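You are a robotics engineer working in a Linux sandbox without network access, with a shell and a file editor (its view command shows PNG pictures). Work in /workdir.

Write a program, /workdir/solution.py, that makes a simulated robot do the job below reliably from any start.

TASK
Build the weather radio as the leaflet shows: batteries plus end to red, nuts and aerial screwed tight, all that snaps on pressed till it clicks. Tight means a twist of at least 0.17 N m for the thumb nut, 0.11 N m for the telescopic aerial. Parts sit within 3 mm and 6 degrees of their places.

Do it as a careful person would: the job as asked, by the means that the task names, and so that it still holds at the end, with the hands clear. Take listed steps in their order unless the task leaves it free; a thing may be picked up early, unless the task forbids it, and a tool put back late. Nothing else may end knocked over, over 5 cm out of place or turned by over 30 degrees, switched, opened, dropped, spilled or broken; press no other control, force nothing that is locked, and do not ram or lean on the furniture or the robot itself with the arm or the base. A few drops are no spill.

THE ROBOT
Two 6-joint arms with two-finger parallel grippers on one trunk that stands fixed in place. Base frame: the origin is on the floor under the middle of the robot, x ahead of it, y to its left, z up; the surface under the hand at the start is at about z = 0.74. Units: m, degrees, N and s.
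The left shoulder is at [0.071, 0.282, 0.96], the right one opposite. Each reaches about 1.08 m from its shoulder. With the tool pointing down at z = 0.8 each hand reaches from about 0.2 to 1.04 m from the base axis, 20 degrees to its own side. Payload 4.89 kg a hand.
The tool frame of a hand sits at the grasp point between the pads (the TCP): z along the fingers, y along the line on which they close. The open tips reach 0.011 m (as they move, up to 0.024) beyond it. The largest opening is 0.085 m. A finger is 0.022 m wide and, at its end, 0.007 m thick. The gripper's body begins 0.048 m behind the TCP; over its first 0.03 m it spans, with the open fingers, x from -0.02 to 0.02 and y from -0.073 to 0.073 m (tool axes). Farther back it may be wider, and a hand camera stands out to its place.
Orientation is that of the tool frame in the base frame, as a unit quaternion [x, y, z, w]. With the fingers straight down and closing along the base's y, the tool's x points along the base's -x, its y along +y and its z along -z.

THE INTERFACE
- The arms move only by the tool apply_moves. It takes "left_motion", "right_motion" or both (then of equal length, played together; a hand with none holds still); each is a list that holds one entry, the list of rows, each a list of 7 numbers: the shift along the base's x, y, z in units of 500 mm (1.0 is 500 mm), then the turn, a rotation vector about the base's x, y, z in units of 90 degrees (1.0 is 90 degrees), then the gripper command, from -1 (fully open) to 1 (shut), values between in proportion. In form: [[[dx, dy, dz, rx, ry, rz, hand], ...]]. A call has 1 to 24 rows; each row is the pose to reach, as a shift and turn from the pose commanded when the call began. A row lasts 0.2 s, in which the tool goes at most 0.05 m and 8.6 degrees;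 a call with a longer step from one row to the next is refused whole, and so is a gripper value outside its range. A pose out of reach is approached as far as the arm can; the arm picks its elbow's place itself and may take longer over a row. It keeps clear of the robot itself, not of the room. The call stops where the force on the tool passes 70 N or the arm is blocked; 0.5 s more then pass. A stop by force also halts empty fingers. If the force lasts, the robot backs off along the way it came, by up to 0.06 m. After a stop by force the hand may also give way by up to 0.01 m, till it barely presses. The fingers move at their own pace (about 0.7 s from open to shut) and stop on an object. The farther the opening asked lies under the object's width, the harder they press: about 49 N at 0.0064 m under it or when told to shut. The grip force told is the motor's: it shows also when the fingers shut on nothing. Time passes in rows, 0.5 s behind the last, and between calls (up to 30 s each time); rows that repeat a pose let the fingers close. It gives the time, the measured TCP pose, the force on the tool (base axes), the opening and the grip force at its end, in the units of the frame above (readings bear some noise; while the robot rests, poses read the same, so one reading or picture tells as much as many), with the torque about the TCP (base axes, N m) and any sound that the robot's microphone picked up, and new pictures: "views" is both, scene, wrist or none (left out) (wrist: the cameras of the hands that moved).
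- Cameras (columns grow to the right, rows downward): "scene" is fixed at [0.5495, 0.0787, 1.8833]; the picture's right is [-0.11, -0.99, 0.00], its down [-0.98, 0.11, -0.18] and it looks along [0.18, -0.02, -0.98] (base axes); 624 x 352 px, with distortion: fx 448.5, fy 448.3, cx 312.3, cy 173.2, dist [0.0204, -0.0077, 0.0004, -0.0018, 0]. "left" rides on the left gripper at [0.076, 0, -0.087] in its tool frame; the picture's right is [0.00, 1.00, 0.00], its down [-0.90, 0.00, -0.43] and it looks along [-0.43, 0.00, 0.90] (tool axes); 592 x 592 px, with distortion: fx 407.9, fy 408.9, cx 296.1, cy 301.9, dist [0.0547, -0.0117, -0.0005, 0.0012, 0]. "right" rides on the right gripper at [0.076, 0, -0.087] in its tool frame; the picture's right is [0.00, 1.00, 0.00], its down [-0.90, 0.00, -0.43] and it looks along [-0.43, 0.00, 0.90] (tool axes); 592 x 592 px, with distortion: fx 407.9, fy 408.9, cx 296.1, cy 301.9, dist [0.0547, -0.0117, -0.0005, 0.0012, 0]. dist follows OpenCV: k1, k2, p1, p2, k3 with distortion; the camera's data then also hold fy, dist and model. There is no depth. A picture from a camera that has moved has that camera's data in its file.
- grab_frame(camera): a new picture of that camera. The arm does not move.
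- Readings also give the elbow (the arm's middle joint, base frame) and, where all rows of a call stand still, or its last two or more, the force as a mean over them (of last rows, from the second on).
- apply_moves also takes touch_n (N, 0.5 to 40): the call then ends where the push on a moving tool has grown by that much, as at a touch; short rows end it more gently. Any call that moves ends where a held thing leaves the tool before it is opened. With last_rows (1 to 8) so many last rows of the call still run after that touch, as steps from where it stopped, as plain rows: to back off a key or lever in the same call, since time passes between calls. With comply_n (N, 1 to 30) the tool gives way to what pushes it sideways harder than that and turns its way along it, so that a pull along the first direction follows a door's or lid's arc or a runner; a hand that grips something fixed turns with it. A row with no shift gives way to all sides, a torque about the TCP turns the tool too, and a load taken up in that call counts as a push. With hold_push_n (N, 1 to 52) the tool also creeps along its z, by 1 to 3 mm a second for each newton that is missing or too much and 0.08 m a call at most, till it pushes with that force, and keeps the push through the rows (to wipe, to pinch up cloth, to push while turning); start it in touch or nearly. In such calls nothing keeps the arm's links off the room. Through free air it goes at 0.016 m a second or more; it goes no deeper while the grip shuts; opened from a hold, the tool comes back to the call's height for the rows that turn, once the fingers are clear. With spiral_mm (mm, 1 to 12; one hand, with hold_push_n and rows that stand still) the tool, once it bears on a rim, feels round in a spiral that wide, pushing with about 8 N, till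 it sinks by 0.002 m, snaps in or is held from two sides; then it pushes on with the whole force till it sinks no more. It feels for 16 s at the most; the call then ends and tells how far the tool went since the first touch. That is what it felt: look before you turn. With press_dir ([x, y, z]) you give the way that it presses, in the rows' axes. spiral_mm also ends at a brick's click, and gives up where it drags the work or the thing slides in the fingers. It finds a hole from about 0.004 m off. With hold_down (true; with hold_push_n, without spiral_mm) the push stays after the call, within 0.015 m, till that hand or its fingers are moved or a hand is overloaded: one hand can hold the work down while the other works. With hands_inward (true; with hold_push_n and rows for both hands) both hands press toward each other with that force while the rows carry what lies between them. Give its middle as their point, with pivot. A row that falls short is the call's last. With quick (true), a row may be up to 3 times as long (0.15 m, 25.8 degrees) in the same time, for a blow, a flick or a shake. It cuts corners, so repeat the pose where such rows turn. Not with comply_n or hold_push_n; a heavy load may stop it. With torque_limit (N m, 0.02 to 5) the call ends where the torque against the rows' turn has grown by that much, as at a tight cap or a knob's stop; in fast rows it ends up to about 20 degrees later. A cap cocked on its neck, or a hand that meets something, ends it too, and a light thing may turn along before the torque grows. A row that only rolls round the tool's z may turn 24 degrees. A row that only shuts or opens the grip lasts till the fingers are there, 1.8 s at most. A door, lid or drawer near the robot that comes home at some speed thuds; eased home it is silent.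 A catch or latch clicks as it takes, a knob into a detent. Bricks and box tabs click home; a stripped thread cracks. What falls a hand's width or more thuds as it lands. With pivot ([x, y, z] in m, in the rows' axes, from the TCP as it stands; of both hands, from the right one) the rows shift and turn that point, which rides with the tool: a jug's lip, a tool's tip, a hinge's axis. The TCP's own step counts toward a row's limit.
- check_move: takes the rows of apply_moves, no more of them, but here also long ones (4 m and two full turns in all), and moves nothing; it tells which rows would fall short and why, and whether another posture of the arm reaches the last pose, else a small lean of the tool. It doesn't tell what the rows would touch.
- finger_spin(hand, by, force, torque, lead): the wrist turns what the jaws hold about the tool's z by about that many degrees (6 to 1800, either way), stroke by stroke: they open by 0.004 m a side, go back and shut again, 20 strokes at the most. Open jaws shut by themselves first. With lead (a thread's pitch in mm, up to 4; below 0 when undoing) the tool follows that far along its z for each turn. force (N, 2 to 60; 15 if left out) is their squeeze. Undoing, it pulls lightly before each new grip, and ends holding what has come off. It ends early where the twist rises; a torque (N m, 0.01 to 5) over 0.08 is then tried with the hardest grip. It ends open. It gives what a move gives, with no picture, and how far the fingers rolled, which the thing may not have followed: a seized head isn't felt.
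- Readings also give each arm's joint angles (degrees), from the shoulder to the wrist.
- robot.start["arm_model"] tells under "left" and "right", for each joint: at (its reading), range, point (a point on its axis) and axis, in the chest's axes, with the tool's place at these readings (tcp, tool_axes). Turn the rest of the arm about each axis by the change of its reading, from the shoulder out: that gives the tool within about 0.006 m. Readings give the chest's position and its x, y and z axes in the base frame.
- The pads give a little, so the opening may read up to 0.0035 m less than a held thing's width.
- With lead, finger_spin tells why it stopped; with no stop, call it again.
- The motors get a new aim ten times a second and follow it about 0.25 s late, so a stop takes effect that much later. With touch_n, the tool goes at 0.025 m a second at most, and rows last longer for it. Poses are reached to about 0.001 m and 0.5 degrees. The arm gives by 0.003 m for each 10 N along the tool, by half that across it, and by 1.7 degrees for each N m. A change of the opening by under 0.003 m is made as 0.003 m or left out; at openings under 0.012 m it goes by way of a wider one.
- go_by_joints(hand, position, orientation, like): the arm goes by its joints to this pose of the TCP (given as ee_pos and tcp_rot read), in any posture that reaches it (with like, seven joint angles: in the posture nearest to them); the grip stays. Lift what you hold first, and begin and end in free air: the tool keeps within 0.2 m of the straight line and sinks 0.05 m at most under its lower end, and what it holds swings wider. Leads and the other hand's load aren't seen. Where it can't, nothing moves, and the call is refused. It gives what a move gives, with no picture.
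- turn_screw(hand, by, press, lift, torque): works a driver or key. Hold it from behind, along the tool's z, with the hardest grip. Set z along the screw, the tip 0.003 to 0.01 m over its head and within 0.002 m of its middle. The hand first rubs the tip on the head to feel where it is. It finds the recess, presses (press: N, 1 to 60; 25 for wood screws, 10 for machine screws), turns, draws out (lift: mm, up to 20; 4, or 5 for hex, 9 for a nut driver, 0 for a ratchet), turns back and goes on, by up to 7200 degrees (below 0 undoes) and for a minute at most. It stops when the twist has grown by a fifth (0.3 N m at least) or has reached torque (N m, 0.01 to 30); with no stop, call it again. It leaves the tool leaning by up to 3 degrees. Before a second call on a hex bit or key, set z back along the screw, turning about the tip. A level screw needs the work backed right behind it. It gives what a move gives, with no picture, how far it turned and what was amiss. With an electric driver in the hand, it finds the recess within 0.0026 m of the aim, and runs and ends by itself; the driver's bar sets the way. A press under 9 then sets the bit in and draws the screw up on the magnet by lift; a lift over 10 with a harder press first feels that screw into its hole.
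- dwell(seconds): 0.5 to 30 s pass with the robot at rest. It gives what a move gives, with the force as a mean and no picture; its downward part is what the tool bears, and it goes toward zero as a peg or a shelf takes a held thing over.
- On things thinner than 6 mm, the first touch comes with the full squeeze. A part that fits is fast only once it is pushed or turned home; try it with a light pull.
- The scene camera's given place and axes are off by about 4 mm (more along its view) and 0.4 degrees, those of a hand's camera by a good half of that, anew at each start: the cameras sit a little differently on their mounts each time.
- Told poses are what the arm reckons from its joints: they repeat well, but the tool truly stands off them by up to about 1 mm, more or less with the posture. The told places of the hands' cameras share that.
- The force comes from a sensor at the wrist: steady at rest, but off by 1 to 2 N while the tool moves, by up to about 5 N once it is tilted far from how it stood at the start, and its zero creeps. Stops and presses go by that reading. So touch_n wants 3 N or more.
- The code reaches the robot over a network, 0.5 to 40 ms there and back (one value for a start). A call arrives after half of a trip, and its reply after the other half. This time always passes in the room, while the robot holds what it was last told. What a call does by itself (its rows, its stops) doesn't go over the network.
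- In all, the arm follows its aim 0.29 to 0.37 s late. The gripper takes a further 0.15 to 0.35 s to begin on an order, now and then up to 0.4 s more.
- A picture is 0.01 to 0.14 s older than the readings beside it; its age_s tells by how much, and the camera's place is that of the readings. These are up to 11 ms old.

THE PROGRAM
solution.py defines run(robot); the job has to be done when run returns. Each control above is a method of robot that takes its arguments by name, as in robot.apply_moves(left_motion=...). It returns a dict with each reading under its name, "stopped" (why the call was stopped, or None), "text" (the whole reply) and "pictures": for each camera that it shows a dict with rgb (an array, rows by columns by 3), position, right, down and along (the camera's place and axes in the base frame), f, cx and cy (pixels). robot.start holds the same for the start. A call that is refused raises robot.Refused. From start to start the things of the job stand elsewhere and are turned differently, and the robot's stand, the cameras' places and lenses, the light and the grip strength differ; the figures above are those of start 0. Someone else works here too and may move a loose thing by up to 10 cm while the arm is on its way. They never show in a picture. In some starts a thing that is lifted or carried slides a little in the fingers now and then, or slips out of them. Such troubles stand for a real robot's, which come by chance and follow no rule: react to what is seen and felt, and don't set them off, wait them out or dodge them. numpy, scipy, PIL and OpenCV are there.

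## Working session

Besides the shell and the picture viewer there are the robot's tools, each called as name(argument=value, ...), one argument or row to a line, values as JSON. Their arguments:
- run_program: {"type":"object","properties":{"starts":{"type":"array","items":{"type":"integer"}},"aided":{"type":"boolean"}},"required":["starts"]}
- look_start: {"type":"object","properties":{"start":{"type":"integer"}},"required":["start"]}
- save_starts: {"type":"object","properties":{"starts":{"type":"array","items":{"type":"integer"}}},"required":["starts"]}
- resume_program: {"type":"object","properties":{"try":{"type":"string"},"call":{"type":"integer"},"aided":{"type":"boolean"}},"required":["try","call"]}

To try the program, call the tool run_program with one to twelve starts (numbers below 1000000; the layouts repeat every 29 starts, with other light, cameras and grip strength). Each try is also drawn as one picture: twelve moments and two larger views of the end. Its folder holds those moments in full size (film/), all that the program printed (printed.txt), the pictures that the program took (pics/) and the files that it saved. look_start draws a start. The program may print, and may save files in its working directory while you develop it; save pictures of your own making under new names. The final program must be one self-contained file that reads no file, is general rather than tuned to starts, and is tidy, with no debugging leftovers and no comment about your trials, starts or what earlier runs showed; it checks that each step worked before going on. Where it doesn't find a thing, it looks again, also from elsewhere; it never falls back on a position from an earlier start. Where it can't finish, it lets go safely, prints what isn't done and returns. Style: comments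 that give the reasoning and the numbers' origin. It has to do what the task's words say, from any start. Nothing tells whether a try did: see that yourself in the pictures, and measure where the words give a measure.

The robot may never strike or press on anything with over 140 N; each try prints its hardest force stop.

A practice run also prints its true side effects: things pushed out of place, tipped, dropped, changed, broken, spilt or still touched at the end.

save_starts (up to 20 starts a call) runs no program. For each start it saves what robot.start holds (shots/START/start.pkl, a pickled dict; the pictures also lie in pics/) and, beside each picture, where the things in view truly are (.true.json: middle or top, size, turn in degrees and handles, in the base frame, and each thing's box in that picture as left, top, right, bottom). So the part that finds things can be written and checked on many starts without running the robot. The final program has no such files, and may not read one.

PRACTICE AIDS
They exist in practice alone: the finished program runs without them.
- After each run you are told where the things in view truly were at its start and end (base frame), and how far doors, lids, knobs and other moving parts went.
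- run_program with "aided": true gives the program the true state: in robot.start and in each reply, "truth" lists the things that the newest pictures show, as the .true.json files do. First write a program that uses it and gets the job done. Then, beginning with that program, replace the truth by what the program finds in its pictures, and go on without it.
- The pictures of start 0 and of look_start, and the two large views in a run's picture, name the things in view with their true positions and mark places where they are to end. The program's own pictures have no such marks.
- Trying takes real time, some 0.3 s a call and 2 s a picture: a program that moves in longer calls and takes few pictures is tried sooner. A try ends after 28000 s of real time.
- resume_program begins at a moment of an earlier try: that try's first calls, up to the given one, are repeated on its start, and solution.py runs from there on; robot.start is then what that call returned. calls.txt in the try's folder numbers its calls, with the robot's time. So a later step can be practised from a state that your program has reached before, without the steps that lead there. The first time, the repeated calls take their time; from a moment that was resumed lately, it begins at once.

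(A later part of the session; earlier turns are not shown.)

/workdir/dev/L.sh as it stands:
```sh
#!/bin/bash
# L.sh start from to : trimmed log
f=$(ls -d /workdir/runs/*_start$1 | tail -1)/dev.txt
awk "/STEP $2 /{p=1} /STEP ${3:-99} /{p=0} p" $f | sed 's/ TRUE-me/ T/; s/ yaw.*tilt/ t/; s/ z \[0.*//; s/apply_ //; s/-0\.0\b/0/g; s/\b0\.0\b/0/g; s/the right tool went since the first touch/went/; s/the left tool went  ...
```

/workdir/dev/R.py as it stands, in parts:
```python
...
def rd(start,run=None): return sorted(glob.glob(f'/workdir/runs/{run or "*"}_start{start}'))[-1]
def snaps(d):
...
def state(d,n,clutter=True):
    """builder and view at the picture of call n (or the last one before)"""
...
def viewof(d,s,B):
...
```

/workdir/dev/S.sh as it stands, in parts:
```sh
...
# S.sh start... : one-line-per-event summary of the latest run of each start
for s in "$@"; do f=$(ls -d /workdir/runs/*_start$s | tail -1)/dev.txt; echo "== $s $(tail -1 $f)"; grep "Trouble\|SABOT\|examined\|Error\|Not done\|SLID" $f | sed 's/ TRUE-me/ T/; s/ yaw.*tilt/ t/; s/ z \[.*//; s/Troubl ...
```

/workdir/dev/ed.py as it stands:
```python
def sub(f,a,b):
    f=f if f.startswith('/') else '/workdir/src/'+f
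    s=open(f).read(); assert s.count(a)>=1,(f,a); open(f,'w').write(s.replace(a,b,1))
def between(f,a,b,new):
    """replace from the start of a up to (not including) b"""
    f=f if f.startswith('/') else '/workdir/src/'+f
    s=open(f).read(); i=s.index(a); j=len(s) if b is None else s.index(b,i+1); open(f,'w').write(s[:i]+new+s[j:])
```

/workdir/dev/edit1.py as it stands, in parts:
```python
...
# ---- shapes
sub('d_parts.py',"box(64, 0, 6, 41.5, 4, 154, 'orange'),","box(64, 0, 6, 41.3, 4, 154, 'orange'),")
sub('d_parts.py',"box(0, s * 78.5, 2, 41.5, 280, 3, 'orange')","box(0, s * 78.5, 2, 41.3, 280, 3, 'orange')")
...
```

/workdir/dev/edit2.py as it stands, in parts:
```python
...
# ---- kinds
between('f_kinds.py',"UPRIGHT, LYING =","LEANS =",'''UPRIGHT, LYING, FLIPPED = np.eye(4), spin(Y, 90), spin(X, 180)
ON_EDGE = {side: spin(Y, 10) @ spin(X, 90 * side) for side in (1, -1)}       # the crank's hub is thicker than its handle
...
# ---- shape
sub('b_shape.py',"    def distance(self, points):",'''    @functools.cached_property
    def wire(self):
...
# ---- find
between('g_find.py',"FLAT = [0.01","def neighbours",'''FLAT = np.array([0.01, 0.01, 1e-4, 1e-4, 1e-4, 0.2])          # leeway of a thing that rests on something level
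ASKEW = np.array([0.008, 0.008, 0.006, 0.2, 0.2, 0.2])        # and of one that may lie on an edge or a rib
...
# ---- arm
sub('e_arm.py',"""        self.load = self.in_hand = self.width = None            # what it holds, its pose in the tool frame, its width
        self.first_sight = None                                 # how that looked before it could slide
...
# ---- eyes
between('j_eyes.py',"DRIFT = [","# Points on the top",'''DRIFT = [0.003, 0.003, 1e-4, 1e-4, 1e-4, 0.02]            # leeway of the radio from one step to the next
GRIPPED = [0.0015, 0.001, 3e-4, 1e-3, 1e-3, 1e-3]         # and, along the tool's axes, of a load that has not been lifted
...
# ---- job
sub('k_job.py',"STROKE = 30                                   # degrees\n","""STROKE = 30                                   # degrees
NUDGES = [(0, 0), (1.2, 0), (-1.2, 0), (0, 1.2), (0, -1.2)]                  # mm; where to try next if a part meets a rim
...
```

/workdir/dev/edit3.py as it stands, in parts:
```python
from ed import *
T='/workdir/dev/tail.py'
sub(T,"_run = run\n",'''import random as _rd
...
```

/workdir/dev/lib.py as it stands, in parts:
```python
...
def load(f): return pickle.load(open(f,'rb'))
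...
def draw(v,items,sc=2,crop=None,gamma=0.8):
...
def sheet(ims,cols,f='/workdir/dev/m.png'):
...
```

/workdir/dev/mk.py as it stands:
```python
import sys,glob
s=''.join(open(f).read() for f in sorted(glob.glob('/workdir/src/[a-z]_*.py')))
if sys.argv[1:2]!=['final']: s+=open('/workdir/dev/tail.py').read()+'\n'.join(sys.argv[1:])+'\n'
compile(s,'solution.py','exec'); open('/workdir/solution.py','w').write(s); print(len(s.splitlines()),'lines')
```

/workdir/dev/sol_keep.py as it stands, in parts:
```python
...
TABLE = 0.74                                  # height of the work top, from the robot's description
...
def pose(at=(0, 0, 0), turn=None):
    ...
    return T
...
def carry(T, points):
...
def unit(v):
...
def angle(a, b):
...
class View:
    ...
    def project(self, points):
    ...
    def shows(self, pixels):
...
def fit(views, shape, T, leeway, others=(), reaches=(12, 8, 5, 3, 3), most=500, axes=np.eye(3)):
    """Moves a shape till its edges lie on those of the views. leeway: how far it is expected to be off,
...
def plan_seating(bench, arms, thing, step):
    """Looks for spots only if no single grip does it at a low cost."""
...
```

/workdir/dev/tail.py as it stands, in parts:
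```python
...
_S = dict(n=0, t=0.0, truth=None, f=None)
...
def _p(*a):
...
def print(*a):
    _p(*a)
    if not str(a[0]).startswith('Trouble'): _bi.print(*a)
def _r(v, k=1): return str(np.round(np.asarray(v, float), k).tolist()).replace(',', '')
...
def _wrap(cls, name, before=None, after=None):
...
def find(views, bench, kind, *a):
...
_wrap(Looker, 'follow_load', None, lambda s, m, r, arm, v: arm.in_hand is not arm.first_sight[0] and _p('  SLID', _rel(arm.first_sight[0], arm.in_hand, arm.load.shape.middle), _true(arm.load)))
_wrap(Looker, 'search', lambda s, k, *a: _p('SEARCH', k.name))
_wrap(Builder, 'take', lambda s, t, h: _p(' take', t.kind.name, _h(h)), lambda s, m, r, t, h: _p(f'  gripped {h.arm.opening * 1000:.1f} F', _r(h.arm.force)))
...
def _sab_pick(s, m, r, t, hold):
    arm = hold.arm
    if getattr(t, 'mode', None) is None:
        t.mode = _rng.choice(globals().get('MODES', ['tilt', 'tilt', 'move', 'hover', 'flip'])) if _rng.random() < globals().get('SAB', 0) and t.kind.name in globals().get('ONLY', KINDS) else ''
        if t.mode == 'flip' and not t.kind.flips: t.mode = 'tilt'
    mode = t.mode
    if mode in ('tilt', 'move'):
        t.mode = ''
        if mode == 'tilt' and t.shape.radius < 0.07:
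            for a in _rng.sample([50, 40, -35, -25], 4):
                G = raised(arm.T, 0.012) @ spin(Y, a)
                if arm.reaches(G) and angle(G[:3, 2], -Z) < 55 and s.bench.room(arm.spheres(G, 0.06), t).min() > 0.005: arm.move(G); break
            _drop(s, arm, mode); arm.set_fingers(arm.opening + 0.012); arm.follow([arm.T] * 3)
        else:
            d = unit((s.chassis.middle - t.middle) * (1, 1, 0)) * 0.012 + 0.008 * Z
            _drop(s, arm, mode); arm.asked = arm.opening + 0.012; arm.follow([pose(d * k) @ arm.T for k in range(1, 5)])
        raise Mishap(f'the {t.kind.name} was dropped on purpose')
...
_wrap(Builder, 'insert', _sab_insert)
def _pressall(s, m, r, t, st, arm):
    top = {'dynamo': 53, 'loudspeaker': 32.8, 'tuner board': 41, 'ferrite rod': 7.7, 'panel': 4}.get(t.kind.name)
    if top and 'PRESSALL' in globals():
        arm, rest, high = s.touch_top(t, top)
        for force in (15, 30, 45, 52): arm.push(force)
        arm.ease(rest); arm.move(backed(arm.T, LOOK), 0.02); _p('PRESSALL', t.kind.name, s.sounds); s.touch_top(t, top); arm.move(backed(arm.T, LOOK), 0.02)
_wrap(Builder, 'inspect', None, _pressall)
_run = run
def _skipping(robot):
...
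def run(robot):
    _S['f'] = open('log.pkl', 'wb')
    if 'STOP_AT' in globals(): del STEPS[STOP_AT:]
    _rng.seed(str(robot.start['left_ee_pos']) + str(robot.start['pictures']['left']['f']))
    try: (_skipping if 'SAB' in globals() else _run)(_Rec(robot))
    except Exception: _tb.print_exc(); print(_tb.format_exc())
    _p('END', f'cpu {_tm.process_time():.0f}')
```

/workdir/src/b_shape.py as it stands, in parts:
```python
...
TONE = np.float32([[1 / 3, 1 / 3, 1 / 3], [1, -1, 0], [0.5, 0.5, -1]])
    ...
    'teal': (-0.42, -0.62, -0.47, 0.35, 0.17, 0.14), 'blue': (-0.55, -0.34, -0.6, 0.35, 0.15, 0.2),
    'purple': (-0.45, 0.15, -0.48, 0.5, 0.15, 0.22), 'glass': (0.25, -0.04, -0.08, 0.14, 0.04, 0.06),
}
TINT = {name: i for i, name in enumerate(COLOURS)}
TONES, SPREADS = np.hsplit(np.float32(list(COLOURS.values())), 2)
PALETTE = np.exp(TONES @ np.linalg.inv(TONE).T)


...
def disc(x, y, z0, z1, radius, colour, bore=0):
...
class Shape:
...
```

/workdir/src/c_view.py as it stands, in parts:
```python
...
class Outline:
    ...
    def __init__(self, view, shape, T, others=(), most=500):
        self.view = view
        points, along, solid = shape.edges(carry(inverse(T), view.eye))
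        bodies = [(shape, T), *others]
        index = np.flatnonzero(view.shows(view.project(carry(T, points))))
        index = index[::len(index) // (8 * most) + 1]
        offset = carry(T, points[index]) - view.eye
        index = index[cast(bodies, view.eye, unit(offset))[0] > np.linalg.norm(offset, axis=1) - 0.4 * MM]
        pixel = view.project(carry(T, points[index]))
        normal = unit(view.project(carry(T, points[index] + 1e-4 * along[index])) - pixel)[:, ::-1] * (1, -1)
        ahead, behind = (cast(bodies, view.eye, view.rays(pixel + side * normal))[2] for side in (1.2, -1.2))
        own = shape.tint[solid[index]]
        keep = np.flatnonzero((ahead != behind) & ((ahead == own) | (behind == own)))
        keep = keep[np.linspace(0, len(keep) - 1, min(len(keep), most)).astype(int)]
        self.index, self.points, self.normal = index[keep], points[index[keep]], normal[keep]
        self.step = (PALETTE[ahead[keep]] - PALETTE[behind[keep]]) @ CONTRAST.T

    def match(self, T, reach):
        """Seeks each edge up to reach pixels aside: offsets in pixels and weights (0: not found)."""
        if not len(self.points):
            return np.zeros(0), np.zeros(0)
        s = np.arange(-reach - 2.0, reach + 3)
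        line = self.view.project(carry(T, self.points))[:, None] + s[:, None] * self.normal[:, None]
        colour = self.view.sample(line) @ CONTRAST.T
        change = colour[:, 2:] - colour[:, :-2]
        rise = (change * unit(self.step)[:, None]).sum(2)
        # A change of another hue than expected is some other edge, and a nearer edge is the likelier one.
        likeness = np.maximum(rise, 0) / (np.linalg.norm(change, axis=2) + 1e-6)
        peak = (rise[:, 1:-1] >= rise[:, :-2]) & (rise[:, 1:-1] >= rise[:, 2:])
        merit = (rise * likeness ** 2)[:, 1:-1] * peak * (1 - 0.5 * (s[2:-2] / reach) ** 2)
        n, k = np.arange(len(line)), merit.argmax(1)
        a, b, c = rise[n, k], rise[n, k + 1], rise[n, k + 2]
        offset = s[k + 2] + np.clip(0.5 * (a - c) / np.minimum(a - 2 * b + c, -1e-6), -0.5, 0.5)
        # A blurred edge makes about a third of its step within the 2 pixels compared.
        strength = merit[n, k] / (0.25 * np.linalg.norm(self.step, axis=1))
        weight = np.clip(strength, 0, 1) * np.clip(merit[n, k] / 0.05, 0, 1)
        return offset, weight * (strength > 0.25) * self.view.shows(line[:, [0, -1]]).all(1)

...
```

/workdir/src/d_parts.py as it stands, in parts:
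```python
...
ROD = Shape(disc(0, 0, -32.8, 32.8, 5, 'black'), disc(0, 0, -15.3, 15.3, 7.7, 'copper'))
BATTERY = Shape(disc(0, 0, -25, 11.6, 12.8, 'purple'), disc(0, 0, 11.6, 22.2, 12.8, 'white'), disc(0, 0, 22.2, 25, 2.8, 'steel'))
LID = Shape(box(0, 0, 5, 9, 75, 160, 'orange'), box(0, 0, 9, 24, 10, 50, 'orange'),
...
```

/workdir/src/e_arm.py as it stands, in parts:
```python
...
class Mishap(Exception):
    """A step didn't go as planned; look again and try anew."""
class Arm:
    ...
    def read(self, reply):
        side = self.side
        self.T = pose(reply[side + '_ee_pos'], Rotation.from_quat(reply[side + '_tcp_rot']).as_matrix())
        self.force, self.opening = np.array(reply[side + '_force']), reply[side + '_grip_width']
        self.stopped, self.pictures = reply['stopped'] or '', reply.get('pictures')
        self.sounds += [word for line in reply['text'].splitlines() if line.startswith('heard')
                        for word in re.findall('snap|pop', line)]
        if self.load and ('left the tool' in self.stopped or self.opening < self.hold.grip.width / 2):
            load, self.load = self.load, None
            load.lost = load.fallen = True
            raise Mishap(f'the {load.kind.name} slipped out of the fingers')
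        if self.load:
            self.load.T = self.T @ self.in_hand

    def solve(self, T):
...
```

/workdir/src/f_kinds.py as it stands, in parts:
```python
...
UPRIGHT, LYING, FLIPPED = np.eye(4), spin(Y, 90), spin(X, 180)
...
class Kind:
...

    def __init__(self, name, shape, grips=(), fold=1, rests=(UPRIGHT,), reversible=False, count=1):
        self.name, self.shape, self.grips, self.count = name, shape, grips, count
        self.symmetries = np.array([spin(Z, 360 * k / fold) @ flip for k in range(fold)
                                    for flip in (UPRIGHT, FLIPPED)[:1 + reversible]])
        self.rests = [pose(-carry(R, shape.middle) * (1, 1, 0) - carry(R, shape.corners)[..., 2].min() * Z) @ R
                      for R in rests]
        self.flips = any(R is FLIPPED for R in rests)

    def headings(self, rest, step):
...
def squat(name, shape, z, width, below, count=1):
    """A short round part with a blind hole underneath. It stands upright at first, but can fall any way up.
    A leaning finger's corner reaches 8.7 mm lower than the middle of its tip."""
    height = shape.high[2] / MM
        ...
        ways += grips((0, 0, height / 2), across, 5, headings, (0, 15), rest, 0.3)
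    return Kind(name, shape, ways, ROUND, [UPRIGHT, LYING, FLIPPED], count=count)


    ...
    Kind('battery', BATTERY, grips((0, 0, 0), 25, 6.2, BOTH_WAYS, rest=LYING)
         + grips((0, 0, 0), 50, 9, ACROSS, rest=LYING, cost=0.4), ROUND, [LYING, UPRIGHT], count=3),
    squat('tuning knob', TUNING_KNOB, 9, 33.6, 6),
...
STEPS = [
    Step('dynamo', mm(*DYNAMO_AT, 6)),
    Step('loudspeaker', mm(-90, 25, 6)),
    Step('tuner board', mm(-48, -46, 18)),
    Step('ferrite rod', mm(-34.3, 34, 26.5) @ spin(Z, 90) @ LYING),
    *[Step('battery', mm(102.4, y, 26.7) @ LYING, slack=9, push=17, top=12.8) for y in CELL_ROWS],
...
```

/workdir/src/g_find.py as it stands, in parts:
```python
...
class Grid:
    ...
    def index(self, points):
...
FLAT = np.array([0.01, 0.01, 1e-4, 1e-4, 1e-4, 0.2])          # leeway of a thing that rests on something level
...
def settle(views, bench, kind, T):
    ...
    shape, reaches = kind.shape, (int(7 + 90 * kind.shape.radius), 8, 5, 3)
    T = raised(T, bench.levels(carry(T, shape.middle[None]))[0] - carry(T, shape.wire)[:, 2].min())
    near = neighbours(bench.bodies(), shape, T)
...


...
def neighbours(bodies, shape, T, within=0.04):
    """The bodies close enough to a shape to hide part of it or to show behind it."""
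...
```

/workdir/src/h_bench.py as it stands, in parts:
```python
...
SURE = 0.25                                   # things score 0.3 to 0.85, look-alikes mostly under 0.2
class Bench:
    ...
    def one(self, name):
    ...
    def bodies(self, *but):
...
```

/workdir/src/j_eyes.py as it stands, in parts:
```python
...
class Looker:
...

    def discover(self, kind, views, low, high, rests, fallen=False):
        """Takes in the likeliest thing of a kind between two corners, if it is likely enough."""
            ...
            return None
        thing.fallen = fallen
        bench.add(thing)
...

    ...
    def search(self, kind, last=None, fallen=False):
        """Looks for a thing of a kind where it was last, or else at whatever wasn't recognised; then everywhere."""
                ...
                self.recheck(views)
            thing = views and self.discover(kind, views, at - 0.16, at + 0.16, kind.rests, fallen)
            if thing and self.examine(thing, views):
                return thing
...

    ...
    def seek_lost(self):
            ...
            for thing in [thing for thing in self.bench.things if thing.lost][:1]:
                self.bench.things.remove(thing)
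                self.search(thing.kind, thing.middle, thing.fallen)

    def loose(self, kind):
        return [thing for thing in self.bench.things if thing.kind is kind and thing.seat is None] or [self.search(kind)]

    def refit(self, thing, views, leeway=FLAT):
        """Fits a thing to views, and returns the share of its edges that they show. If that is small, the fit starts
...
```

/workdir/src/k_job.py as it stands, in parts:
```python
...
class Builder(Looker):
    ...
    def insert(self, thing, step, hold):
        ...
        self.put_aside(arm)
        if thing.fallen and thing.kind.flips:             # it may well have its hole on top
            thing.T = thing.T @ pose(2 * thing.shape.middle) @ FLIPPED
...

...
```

```bash
cd /workdir; ls -l --time-style=full-iso runs/025_start116 | cut -c30-; W=200 dev/L.sh 116 4 5 | head -24; cd dev; export OPENBLAS_NUM_THREADS=1; cat > a1.py <<'E'
from R import *
d=rd(116); B,v=state(d,205); b=B.bench
ns=[s['n'] for s in snaps(d) if 193<s['n']<=205]; print(ns)
views=[viewof(d,n,B) for n in ns]
t=[t for t in b.things if t.kind.name=='battery' and t.fallen][0]; b.things.remove(t); k=t.kind
ims=[]
for R_ in (UPRIGHT,FLIPPED):
    T=pose((.875,-.366,.765))@R_
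    T,sh=fit(views,k.shape,T,FLAT,(),(9,8,5,3),200); print(sh,T[:3,3])
    ims+=[draw(v,[(k.shape,T)],2.5,170) for v in views]
sheet(ims,len(views))
E
python a1.py
```

```text
979 1970-01-01 00:00:00.000000000 +0000 calls.txt
274 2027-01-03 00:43:22.196504443 +0000 dev.txt
096 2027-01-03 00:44:13.247489107 +0000 film
267 1970-01-01 00:00:00.000000000 +0000 film.png
310 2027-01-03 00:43:22.191486953 +0000 log.pkl
864 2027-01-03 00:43:19.340887670 +0000 pics
 25 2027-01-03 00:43:22.195486953 +0000 printed.txt
642 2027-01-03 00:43:19.371486834 +0000 snaps.pkl
006 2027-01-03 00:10:48.451634627 +0000 solution.py
[184] STEP 4 battery cpu 28 t 329
[184] take battery r lean 0 w 25 open 47 cost 0 at [0.884 -0.363 0.771]
[186] refit battery 1 0.72 [0.2 0.3 0][0 0 1.0] T [-1.0 -1.0 0] t 6
[188] refit battery 2 0.69 [0.1 0.1 0][0 0 0.1] T [-1.0 -1.0 0] t 6
[190] gripped 25.5 F [0 -0.4 0.1]
[191] sight 0.35 [-0.3 0 0][0 0 0] T [-2.0 0 0] t 6
[192] insert battery r lean 0 w 25 open 33 cost 0.5 at [0.772 -0.058 0.785]
[193] r {} at [884.2 -362.8 830.5] F [0.3 -0.4 -0.2] tz 0 w 0 | stopped in row 1 (right hand): the held thing left the tool; the commanded pose is now the measured one
[193] Trouble: the battery slipped out of the fingers.
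[193] RECOVER
[194] r {} at [884.3 -362.8 830.4] F [0.5 -0.2 -0.1] tz 0 w 0 | stopped in row 1 (right hand): the held thing left the tool; the commanded pose is now the measured one
[195] SEARCH battery
[199] refit lid 2 0.93 [-0.3 0.2 0][0 0 0.1] T [0 0 0] t 0
[199] find battery 0.29 [0.872 -0.365 0.765][0 0 1.0] T [3.0 -1.0 0] t 90
[205] examined battery False [0.873 -0.365 0.765] up [0 0 1.0] T [2.0 -1.0 0] t 90
[209] refit lid 2 0.91 [0 -0.1 0][0 0 -0.1] T [0 0 0] t 0
[209] find battery 0.25 [0.87 -0.363 0.765][0 0 1.0] T [5.0 -3.0 0] t 90
[215] examined battery False [0.873 -0.364 0.765] up [0 0 1.0] T [2.0 -2.0 0] t 90
[219] refit lid 2 0.96 [0.3 -0.2 0][0 0 0.1] T [0 0 0] t 0
[219] refit small knob 2 0.90 [-0.6 -0.2 0][0 0 0] T [1.0 0 1.0] t 0
[219] find battery 0.09 [0.852 -0.194 0.771][0.03 0.17 0.98] T [23.0 -172.0 -6.0] t 90
[223] refit bulb 2 0.80 [0.2 0.7 0][0 0 1.1] 
[223] find battery 0.15 [0.86 -0.534 0.765][0 0 1.0] T [15.0 168.0 0] t 90
[227] find battery 0.16 [1.018 -0.714 0.765][0 0 1.0] T [-143.0 348.0 0] t 90
[197, 199, 201, 203, 205]
0.28351964563835436 [ 0.87509956 -0.36666518  0.76500119]
0.48099271945652333 [ 0.87480732 -0.36638575  0.76499509]
```

View /workdir/dev/m.png

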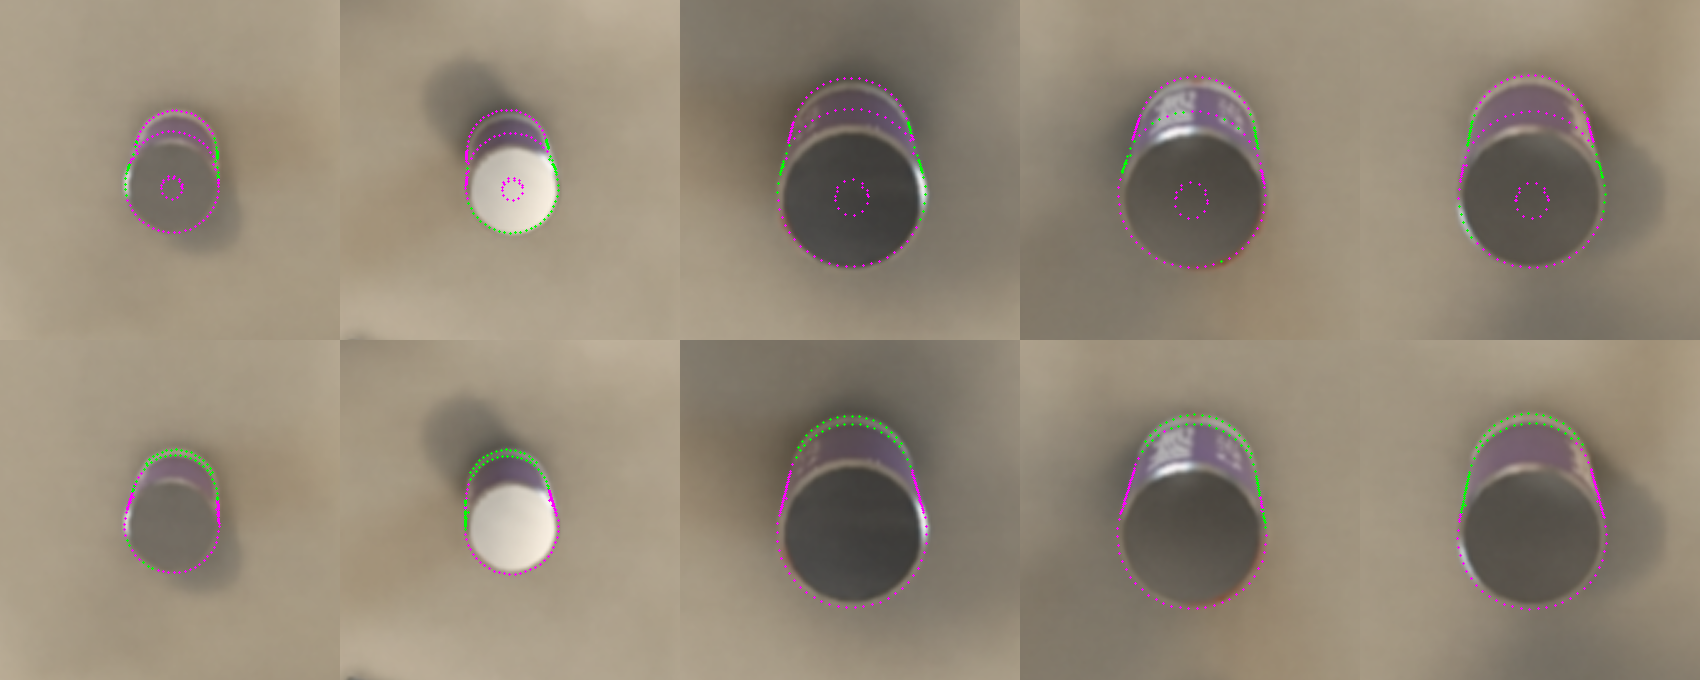

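```bash
cd /workdir/dev; export OPENBLAS_NUM_THREADS=1; cat > a2.py <<'E'
from R import *
out=[]
for d in sorted(glob.glob('/workdir/runs/02[2-5]_start*')):
    if not os.path.exists(d+'/snaps.pkl'): continue
    for s in snaps(d):
        if s['n']>400: break
        a=s['arms'][s['side']=='right']; eye=np.array(s['pic']['position']); al=np.array(s['pic']['along'])
        for i,(name,T,seat,lost,fallen) in enumerate(s['things']):
            if name!='battery' or seat is not None or fallen or a['load']==i: continue
            to=eye-T[:3,3]; dist=np.linalg.norm(to); c=unit(to)@T[:3,2]
            if dist<0.26 and abs(c)>0.45 and -unit(to)@al>0.85: out.append((abs(c)/dist,c>0,d,s['n'],T))
ims=[]
for plus in (True,False):
    seen=0
    for sc,p,d,n,T in sorted(out,key=lambda x:-x[0]):
        if p!=plus or seen>=6: continue
        B,v=state(d,n,False); px=v.project(T[:3,3])
        if not v.shows(px): continue
        im=np.uint8(np.clip(v.rgb,0,255))[:,:,::-1]; im=cv2.copyMakeBorder(im,60,60,60,60,0)[int(px[1]):int(px[1])+120,int(px[0]):int(px[0])+120]
        ims.append(cv2.resize(im,(280,280),interpolation=cv2.INTER_CUBIC)); seen+=1
sheet(ims,6)
E
python a2.py
```

```text
(no output)
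```

View /workdir/dev/m.png

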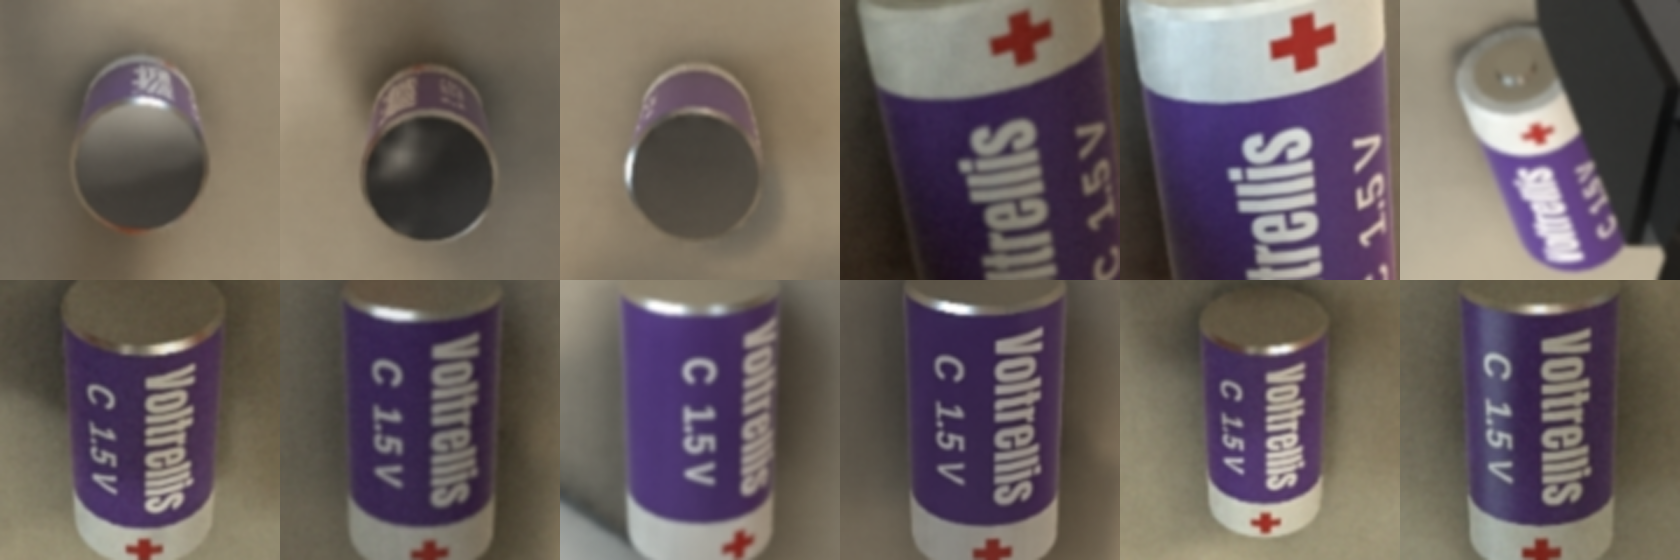

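```bash
cd /workdir/dev; export OPENBLAS_NUM_THREADS=1; python - <<'E'
from ed import *
sub('b_shape.py',"'glass': (0.25, -0.04, -0.08, 0.14, 0.04, 0.06),\n","'glass': (0.25, -0.04, -0.08, 0.14, 0.04, 0.06),\n    'chrome': (-0.3, -0.03, -0.08, 0.7, 0.08, 0.12),\n")
sub('b_shape.py',"PALETTE = np.exp(TONES @ np.linalg.inv(TONE).T)\n","""PALETTE = np.exp(TONES @ np.linalg.inv(TONE).T)[:, None].repeat(2, 1)
PALETTE[TINT['chrome']] *= [[0.65], [1.9]]    # a mirror may be dark or bright; other colours have one shade
""")
sub('c_view.py',"self.step = (PALETTE[ahead[keep]]","self.steps = (PALETTE[ahead[keep]]")
sub('c_view.py',"""        rise = (change * unit(self.step)[:, None]).sum(2)
""","""        n, rises = np.arange(len(line)), unit(self.steps) @ change.transpose(0, 2, 1)
        shade = rises.max(2).argmax(1)
        rise, step = rises[n, shade], self.steps[n, shade]
""")
sub('c_view.py',"n, k = np.arange(len(line)), merit.argmax(1)","k = merit.argmax(1)")
sub('c_view.py',"np.linalg.norm(self.step, axis=1)","np.linalg.norm(step, axis=1)")
between('d_parts.py',"BATTERY =","LID =","""BATTERY = Shape(disc(0, 0, -25, -24, 12.5, 'chrome'), disc(0, 0, -24, 11.6, 12.8, 'purple'),
                disc(0, 0, 11.6, 22.2, 12.8, 'white'), disc(0, 0, 22.2, 22.6, 10, 'chrome'),
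                disc(0, 0, 22.6, 25, 2.8, 'chrome'))
""")
sub('f_kinds.py',"ROUND, [LYING, UPRIGHT], count=3","ROUND, [LYING, UPRIGHT, FLIPPED], count=3")
sub('f_kinds.py',"        self.flips = any(R is FLIPPED for R in rests)\n","")
sub('f_kinds.py',"reversible=False, count=1):\n        self.name, self.shape, self.grips, self.count = name, shape, grips, count","reversible=False, count=1, hollow=False):\n        self.name, self.shape, self.grips, self.count, self.hollow = name, shape, grips, count, hollow")
sub('f_kinds.py',"[UPRIGHT, LYING, FLIPPED], count=count)","[UPRIGHT, LYING, FLIPPED], count=count, hollow=True)")
sub('k_job.py',"thing.kind.flips:  ","thing.kind.hollow: ")
sub('/workdir/dev/tail.py',"t.kind.flips","t.kind.hollow")
sub('j_eyes.py',"""                self.bench.things.remove(thing)
                self.search(thing.kind, thing.middle, thing.fallen)
""","""                self.bench.things.remove(thing)
                try:
                    self.search(thing.kind, thing.middle, thing.fallen)
                except Mishap:
                    self.bench.things.append(thing)
                    raise
""")
between('j_eyes.py',"    def discover(","        thing.fallen = fallen",'''    def discover(self, kind, views, low, high, rests, fallen=False, least=SURE):
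        """Takes in the likeliest thing of a kind between two corners, if it is likely enough."""
        bench, heights = self.bench, (0, 0.023, 0.046) if fallen else (0,)    # the chassis' floor and the panel too
        if kind.name == 'aerial' and bench.one('stand') and not fallen:
            heights = (0.008,)
        merit, thing = find(views, bench, kind, low, high, rests, TABLE + np.array(heights), fallen)
        if merit < (0.6 * SURE if kind.name == 'chassis' else least):         # its fine detail is blurred from afar
            return None
''')
sub('j_eyes.py',"""            thing = views and self.discover(kind, views, at - 0.16, at + 0.16, kind.rests, fallen)
""","""            least = SURE / 2 if at is last else SURE      # near its last place, a faint likeness is worth a closer look
            thing = views and self.discover(kind, views, at - 0.16, at + 0.16, kind.rests, fallen, least)
""")
sub('e_arm.py',"""        if self.load and ('left the tool' in self.stopped or self.opening < self.hold.grip.width / 2):
            load, self.load = self.load, None
            load.lost = load.fallen = True
            raise Mishap(f'the {load.kind.name} slipped out of the fingers')
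        if self.load:
            self.load.T = self.T @ self.in_hand
""","""        if load := self.load:
            load.T = self.T @ self.in_hand
            if 'left the tool' in self.stopped or self.opening < self.hold.grip.width / 2:
                self.load, load.lost, load.fallen = None, True, True
                raise Mishap(f'the {load.kind.name} slipped out of the fingers')
""")
E
cat > a1.py <<'E'
from R import *
d=rd(116); B,v=state(d,205); b=B.bench
ns=[s['n'] for s in snaps(d) if 193<s['n']<=205]
views=[viewof(d,n,B) for n in ns]
t=[t for t in b.things if t.kind.name=='battery' and t.fallen][0]; b.things.remove(t); k=t.kind
at=np.array([.884,-.363,.8]); m,t=find(views[:2],b,k,at-.16,at+.16,k.rests,TABLE+np.array([0,.023,.046]),True); print(m,t.T.round(3))
for R_ in (UPRIGHT,FLIPPED):
    T=pose((.875,-.366,.765))@R_
    T,sh=fit(views,k.shape,T,FLAT,(),(9,8,5,3),200); print(sh,T[:3,3],[round(fit([v],k.shape,T,FLAT)[1],2) for v in views])
b.things.append(t); t.T=T; t0=time.time(); legs=plan_seating(b,B.arms,t,STEPS[4]); print(time.time()-t0)
for a,T,p in legs: print(a.arm.side,round(a.cost,1),round(angle(a.tool[:3,2],-Z)),T[:3,3].round(3),T[2,2].round(2),round(p.cost,1),round(angle(p.tool[:3,2],-Z)))
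# lying batteries: both ways
for d in sorted(glob.glob('/workdir/runs/02[2-5]_start*')):
    o=[]
    for l in open(d+'/dev.txt'):
        if 'refit battery 1' in l:
            n=int(l[1:l.index(']')]); B,v=state(d,n,False); a=v.arm
            t=min((t for t in B.bench.things if t.kind.name=='battery'),key=lambda t:np.linalg.norm(t.middle-a.T[:3,3]))
            nb=neighbours(B.bench.bodies(t),t.shape,t.T)
            o.append(f"{l.split('share')[1].split()[0]}->"+'/'.join(f"{fit([v],t.shape,T,FLAT,nb)[1]:.2f}" for T in (t.T,t.T@FLIPPED)))
    print(d[-8:],*o)
E
python a1.py
```

```text
0.5256016648689167 [[ 0.986  0.168  0.     0.875]
 [ 0.168 -0.986 -0.    -0.366]
 [ 0.     0.    -1.     0.763]
 [ 0.     0.     0.     1.   ]]
0.2658651457590167 [ 0.87510393 -0.36702752  0.76499611] [np.float64(0.37), np.float64(0.6), np.float64(0.38), np.float64(0.29), np.float64(0.36)]
0.6954005594706264 [ 0.87481821 -0.36632891  0.76496917] [np.float64(0.7), np.float64(0.79), np.float64(0.65), np.float64(0.65), np.float64(0.67)]
0.4113907814025879
right 1.3 45 [ 0.673 -0.422  0.753] 0.0 1.3 45
right 0.0 0 [ 0.772 -0.058  0.767] -0.0 0.5 0
_start87 0.69->0.72/0.40 0.78->0.74/0.38 0.81->0.76/0.42 0.71->0.64/0.38 0.27->0.26/0.16 0.74->0.68/0.36
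_start90 0.66->0.70/0.48 0.67->0.72/0.39 0.66->0.83/0.45
_start92 0.57->0.65/0.36 0.72->0.71/0.34 0.84->0.72/0.42
_start95 0.79->0.78/0.38 0.51->0.56/0.42 0.20->0.22/0.11 0.59->0.66/0.41Traceback (most recent call last):
  File "/workdir/dev/a1.py", line 15, in <module>
    for l in open(d+'/dev.txt'):
             ~~~~^^^^^^^^^^^^^^
FileNotFoundError: [Errno 2] No such file or directory: '/workdir/runs/023_start87/dev.txt'
```

```bash
cd /workdir/dev; python - <<'E'
from ed import *
sub('g_find.py',"carry(T, shape.wire)[:, 2].min())","carry(T, shape.corners)[..., 2].min())")
s=open('/workdir/dev/tail.py').read()
i=s.index("def _pressall"); j=s.index("_run = run")
s=s[:i]+s[j:]
# in development, give up sooner on a part that isn't found
s=s.replace("_wrap(Looker, 'search', lambda s, k, *a: _p('SEARCH', k.name))","""def _search(s, k, *a):
    _p('SEARCH', k.name)
    if _S.get('nf', 0) >= 2: raise SystemError('gave up searching')
_wrap(Looker, 'search', _search)""")
s=s.replace("    if not str(a[0]).startswith('Trouble')","    if 'was found' in str(a[0]): _S['nf'] = _S.get('nf', 0) + 1\n    if not str(a[0]).startswith('Trouble')")
s=s.replace("except Exception: _tb.print_exc(); print(_tb.format_exc())","except Exception: _p(_tb.format_exc()); print(_tb.format_exc()[-200:])")
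open('/workdir/dev/tail.py','w').write(s)
E
python mk.py
```

```text
1984 lines
```

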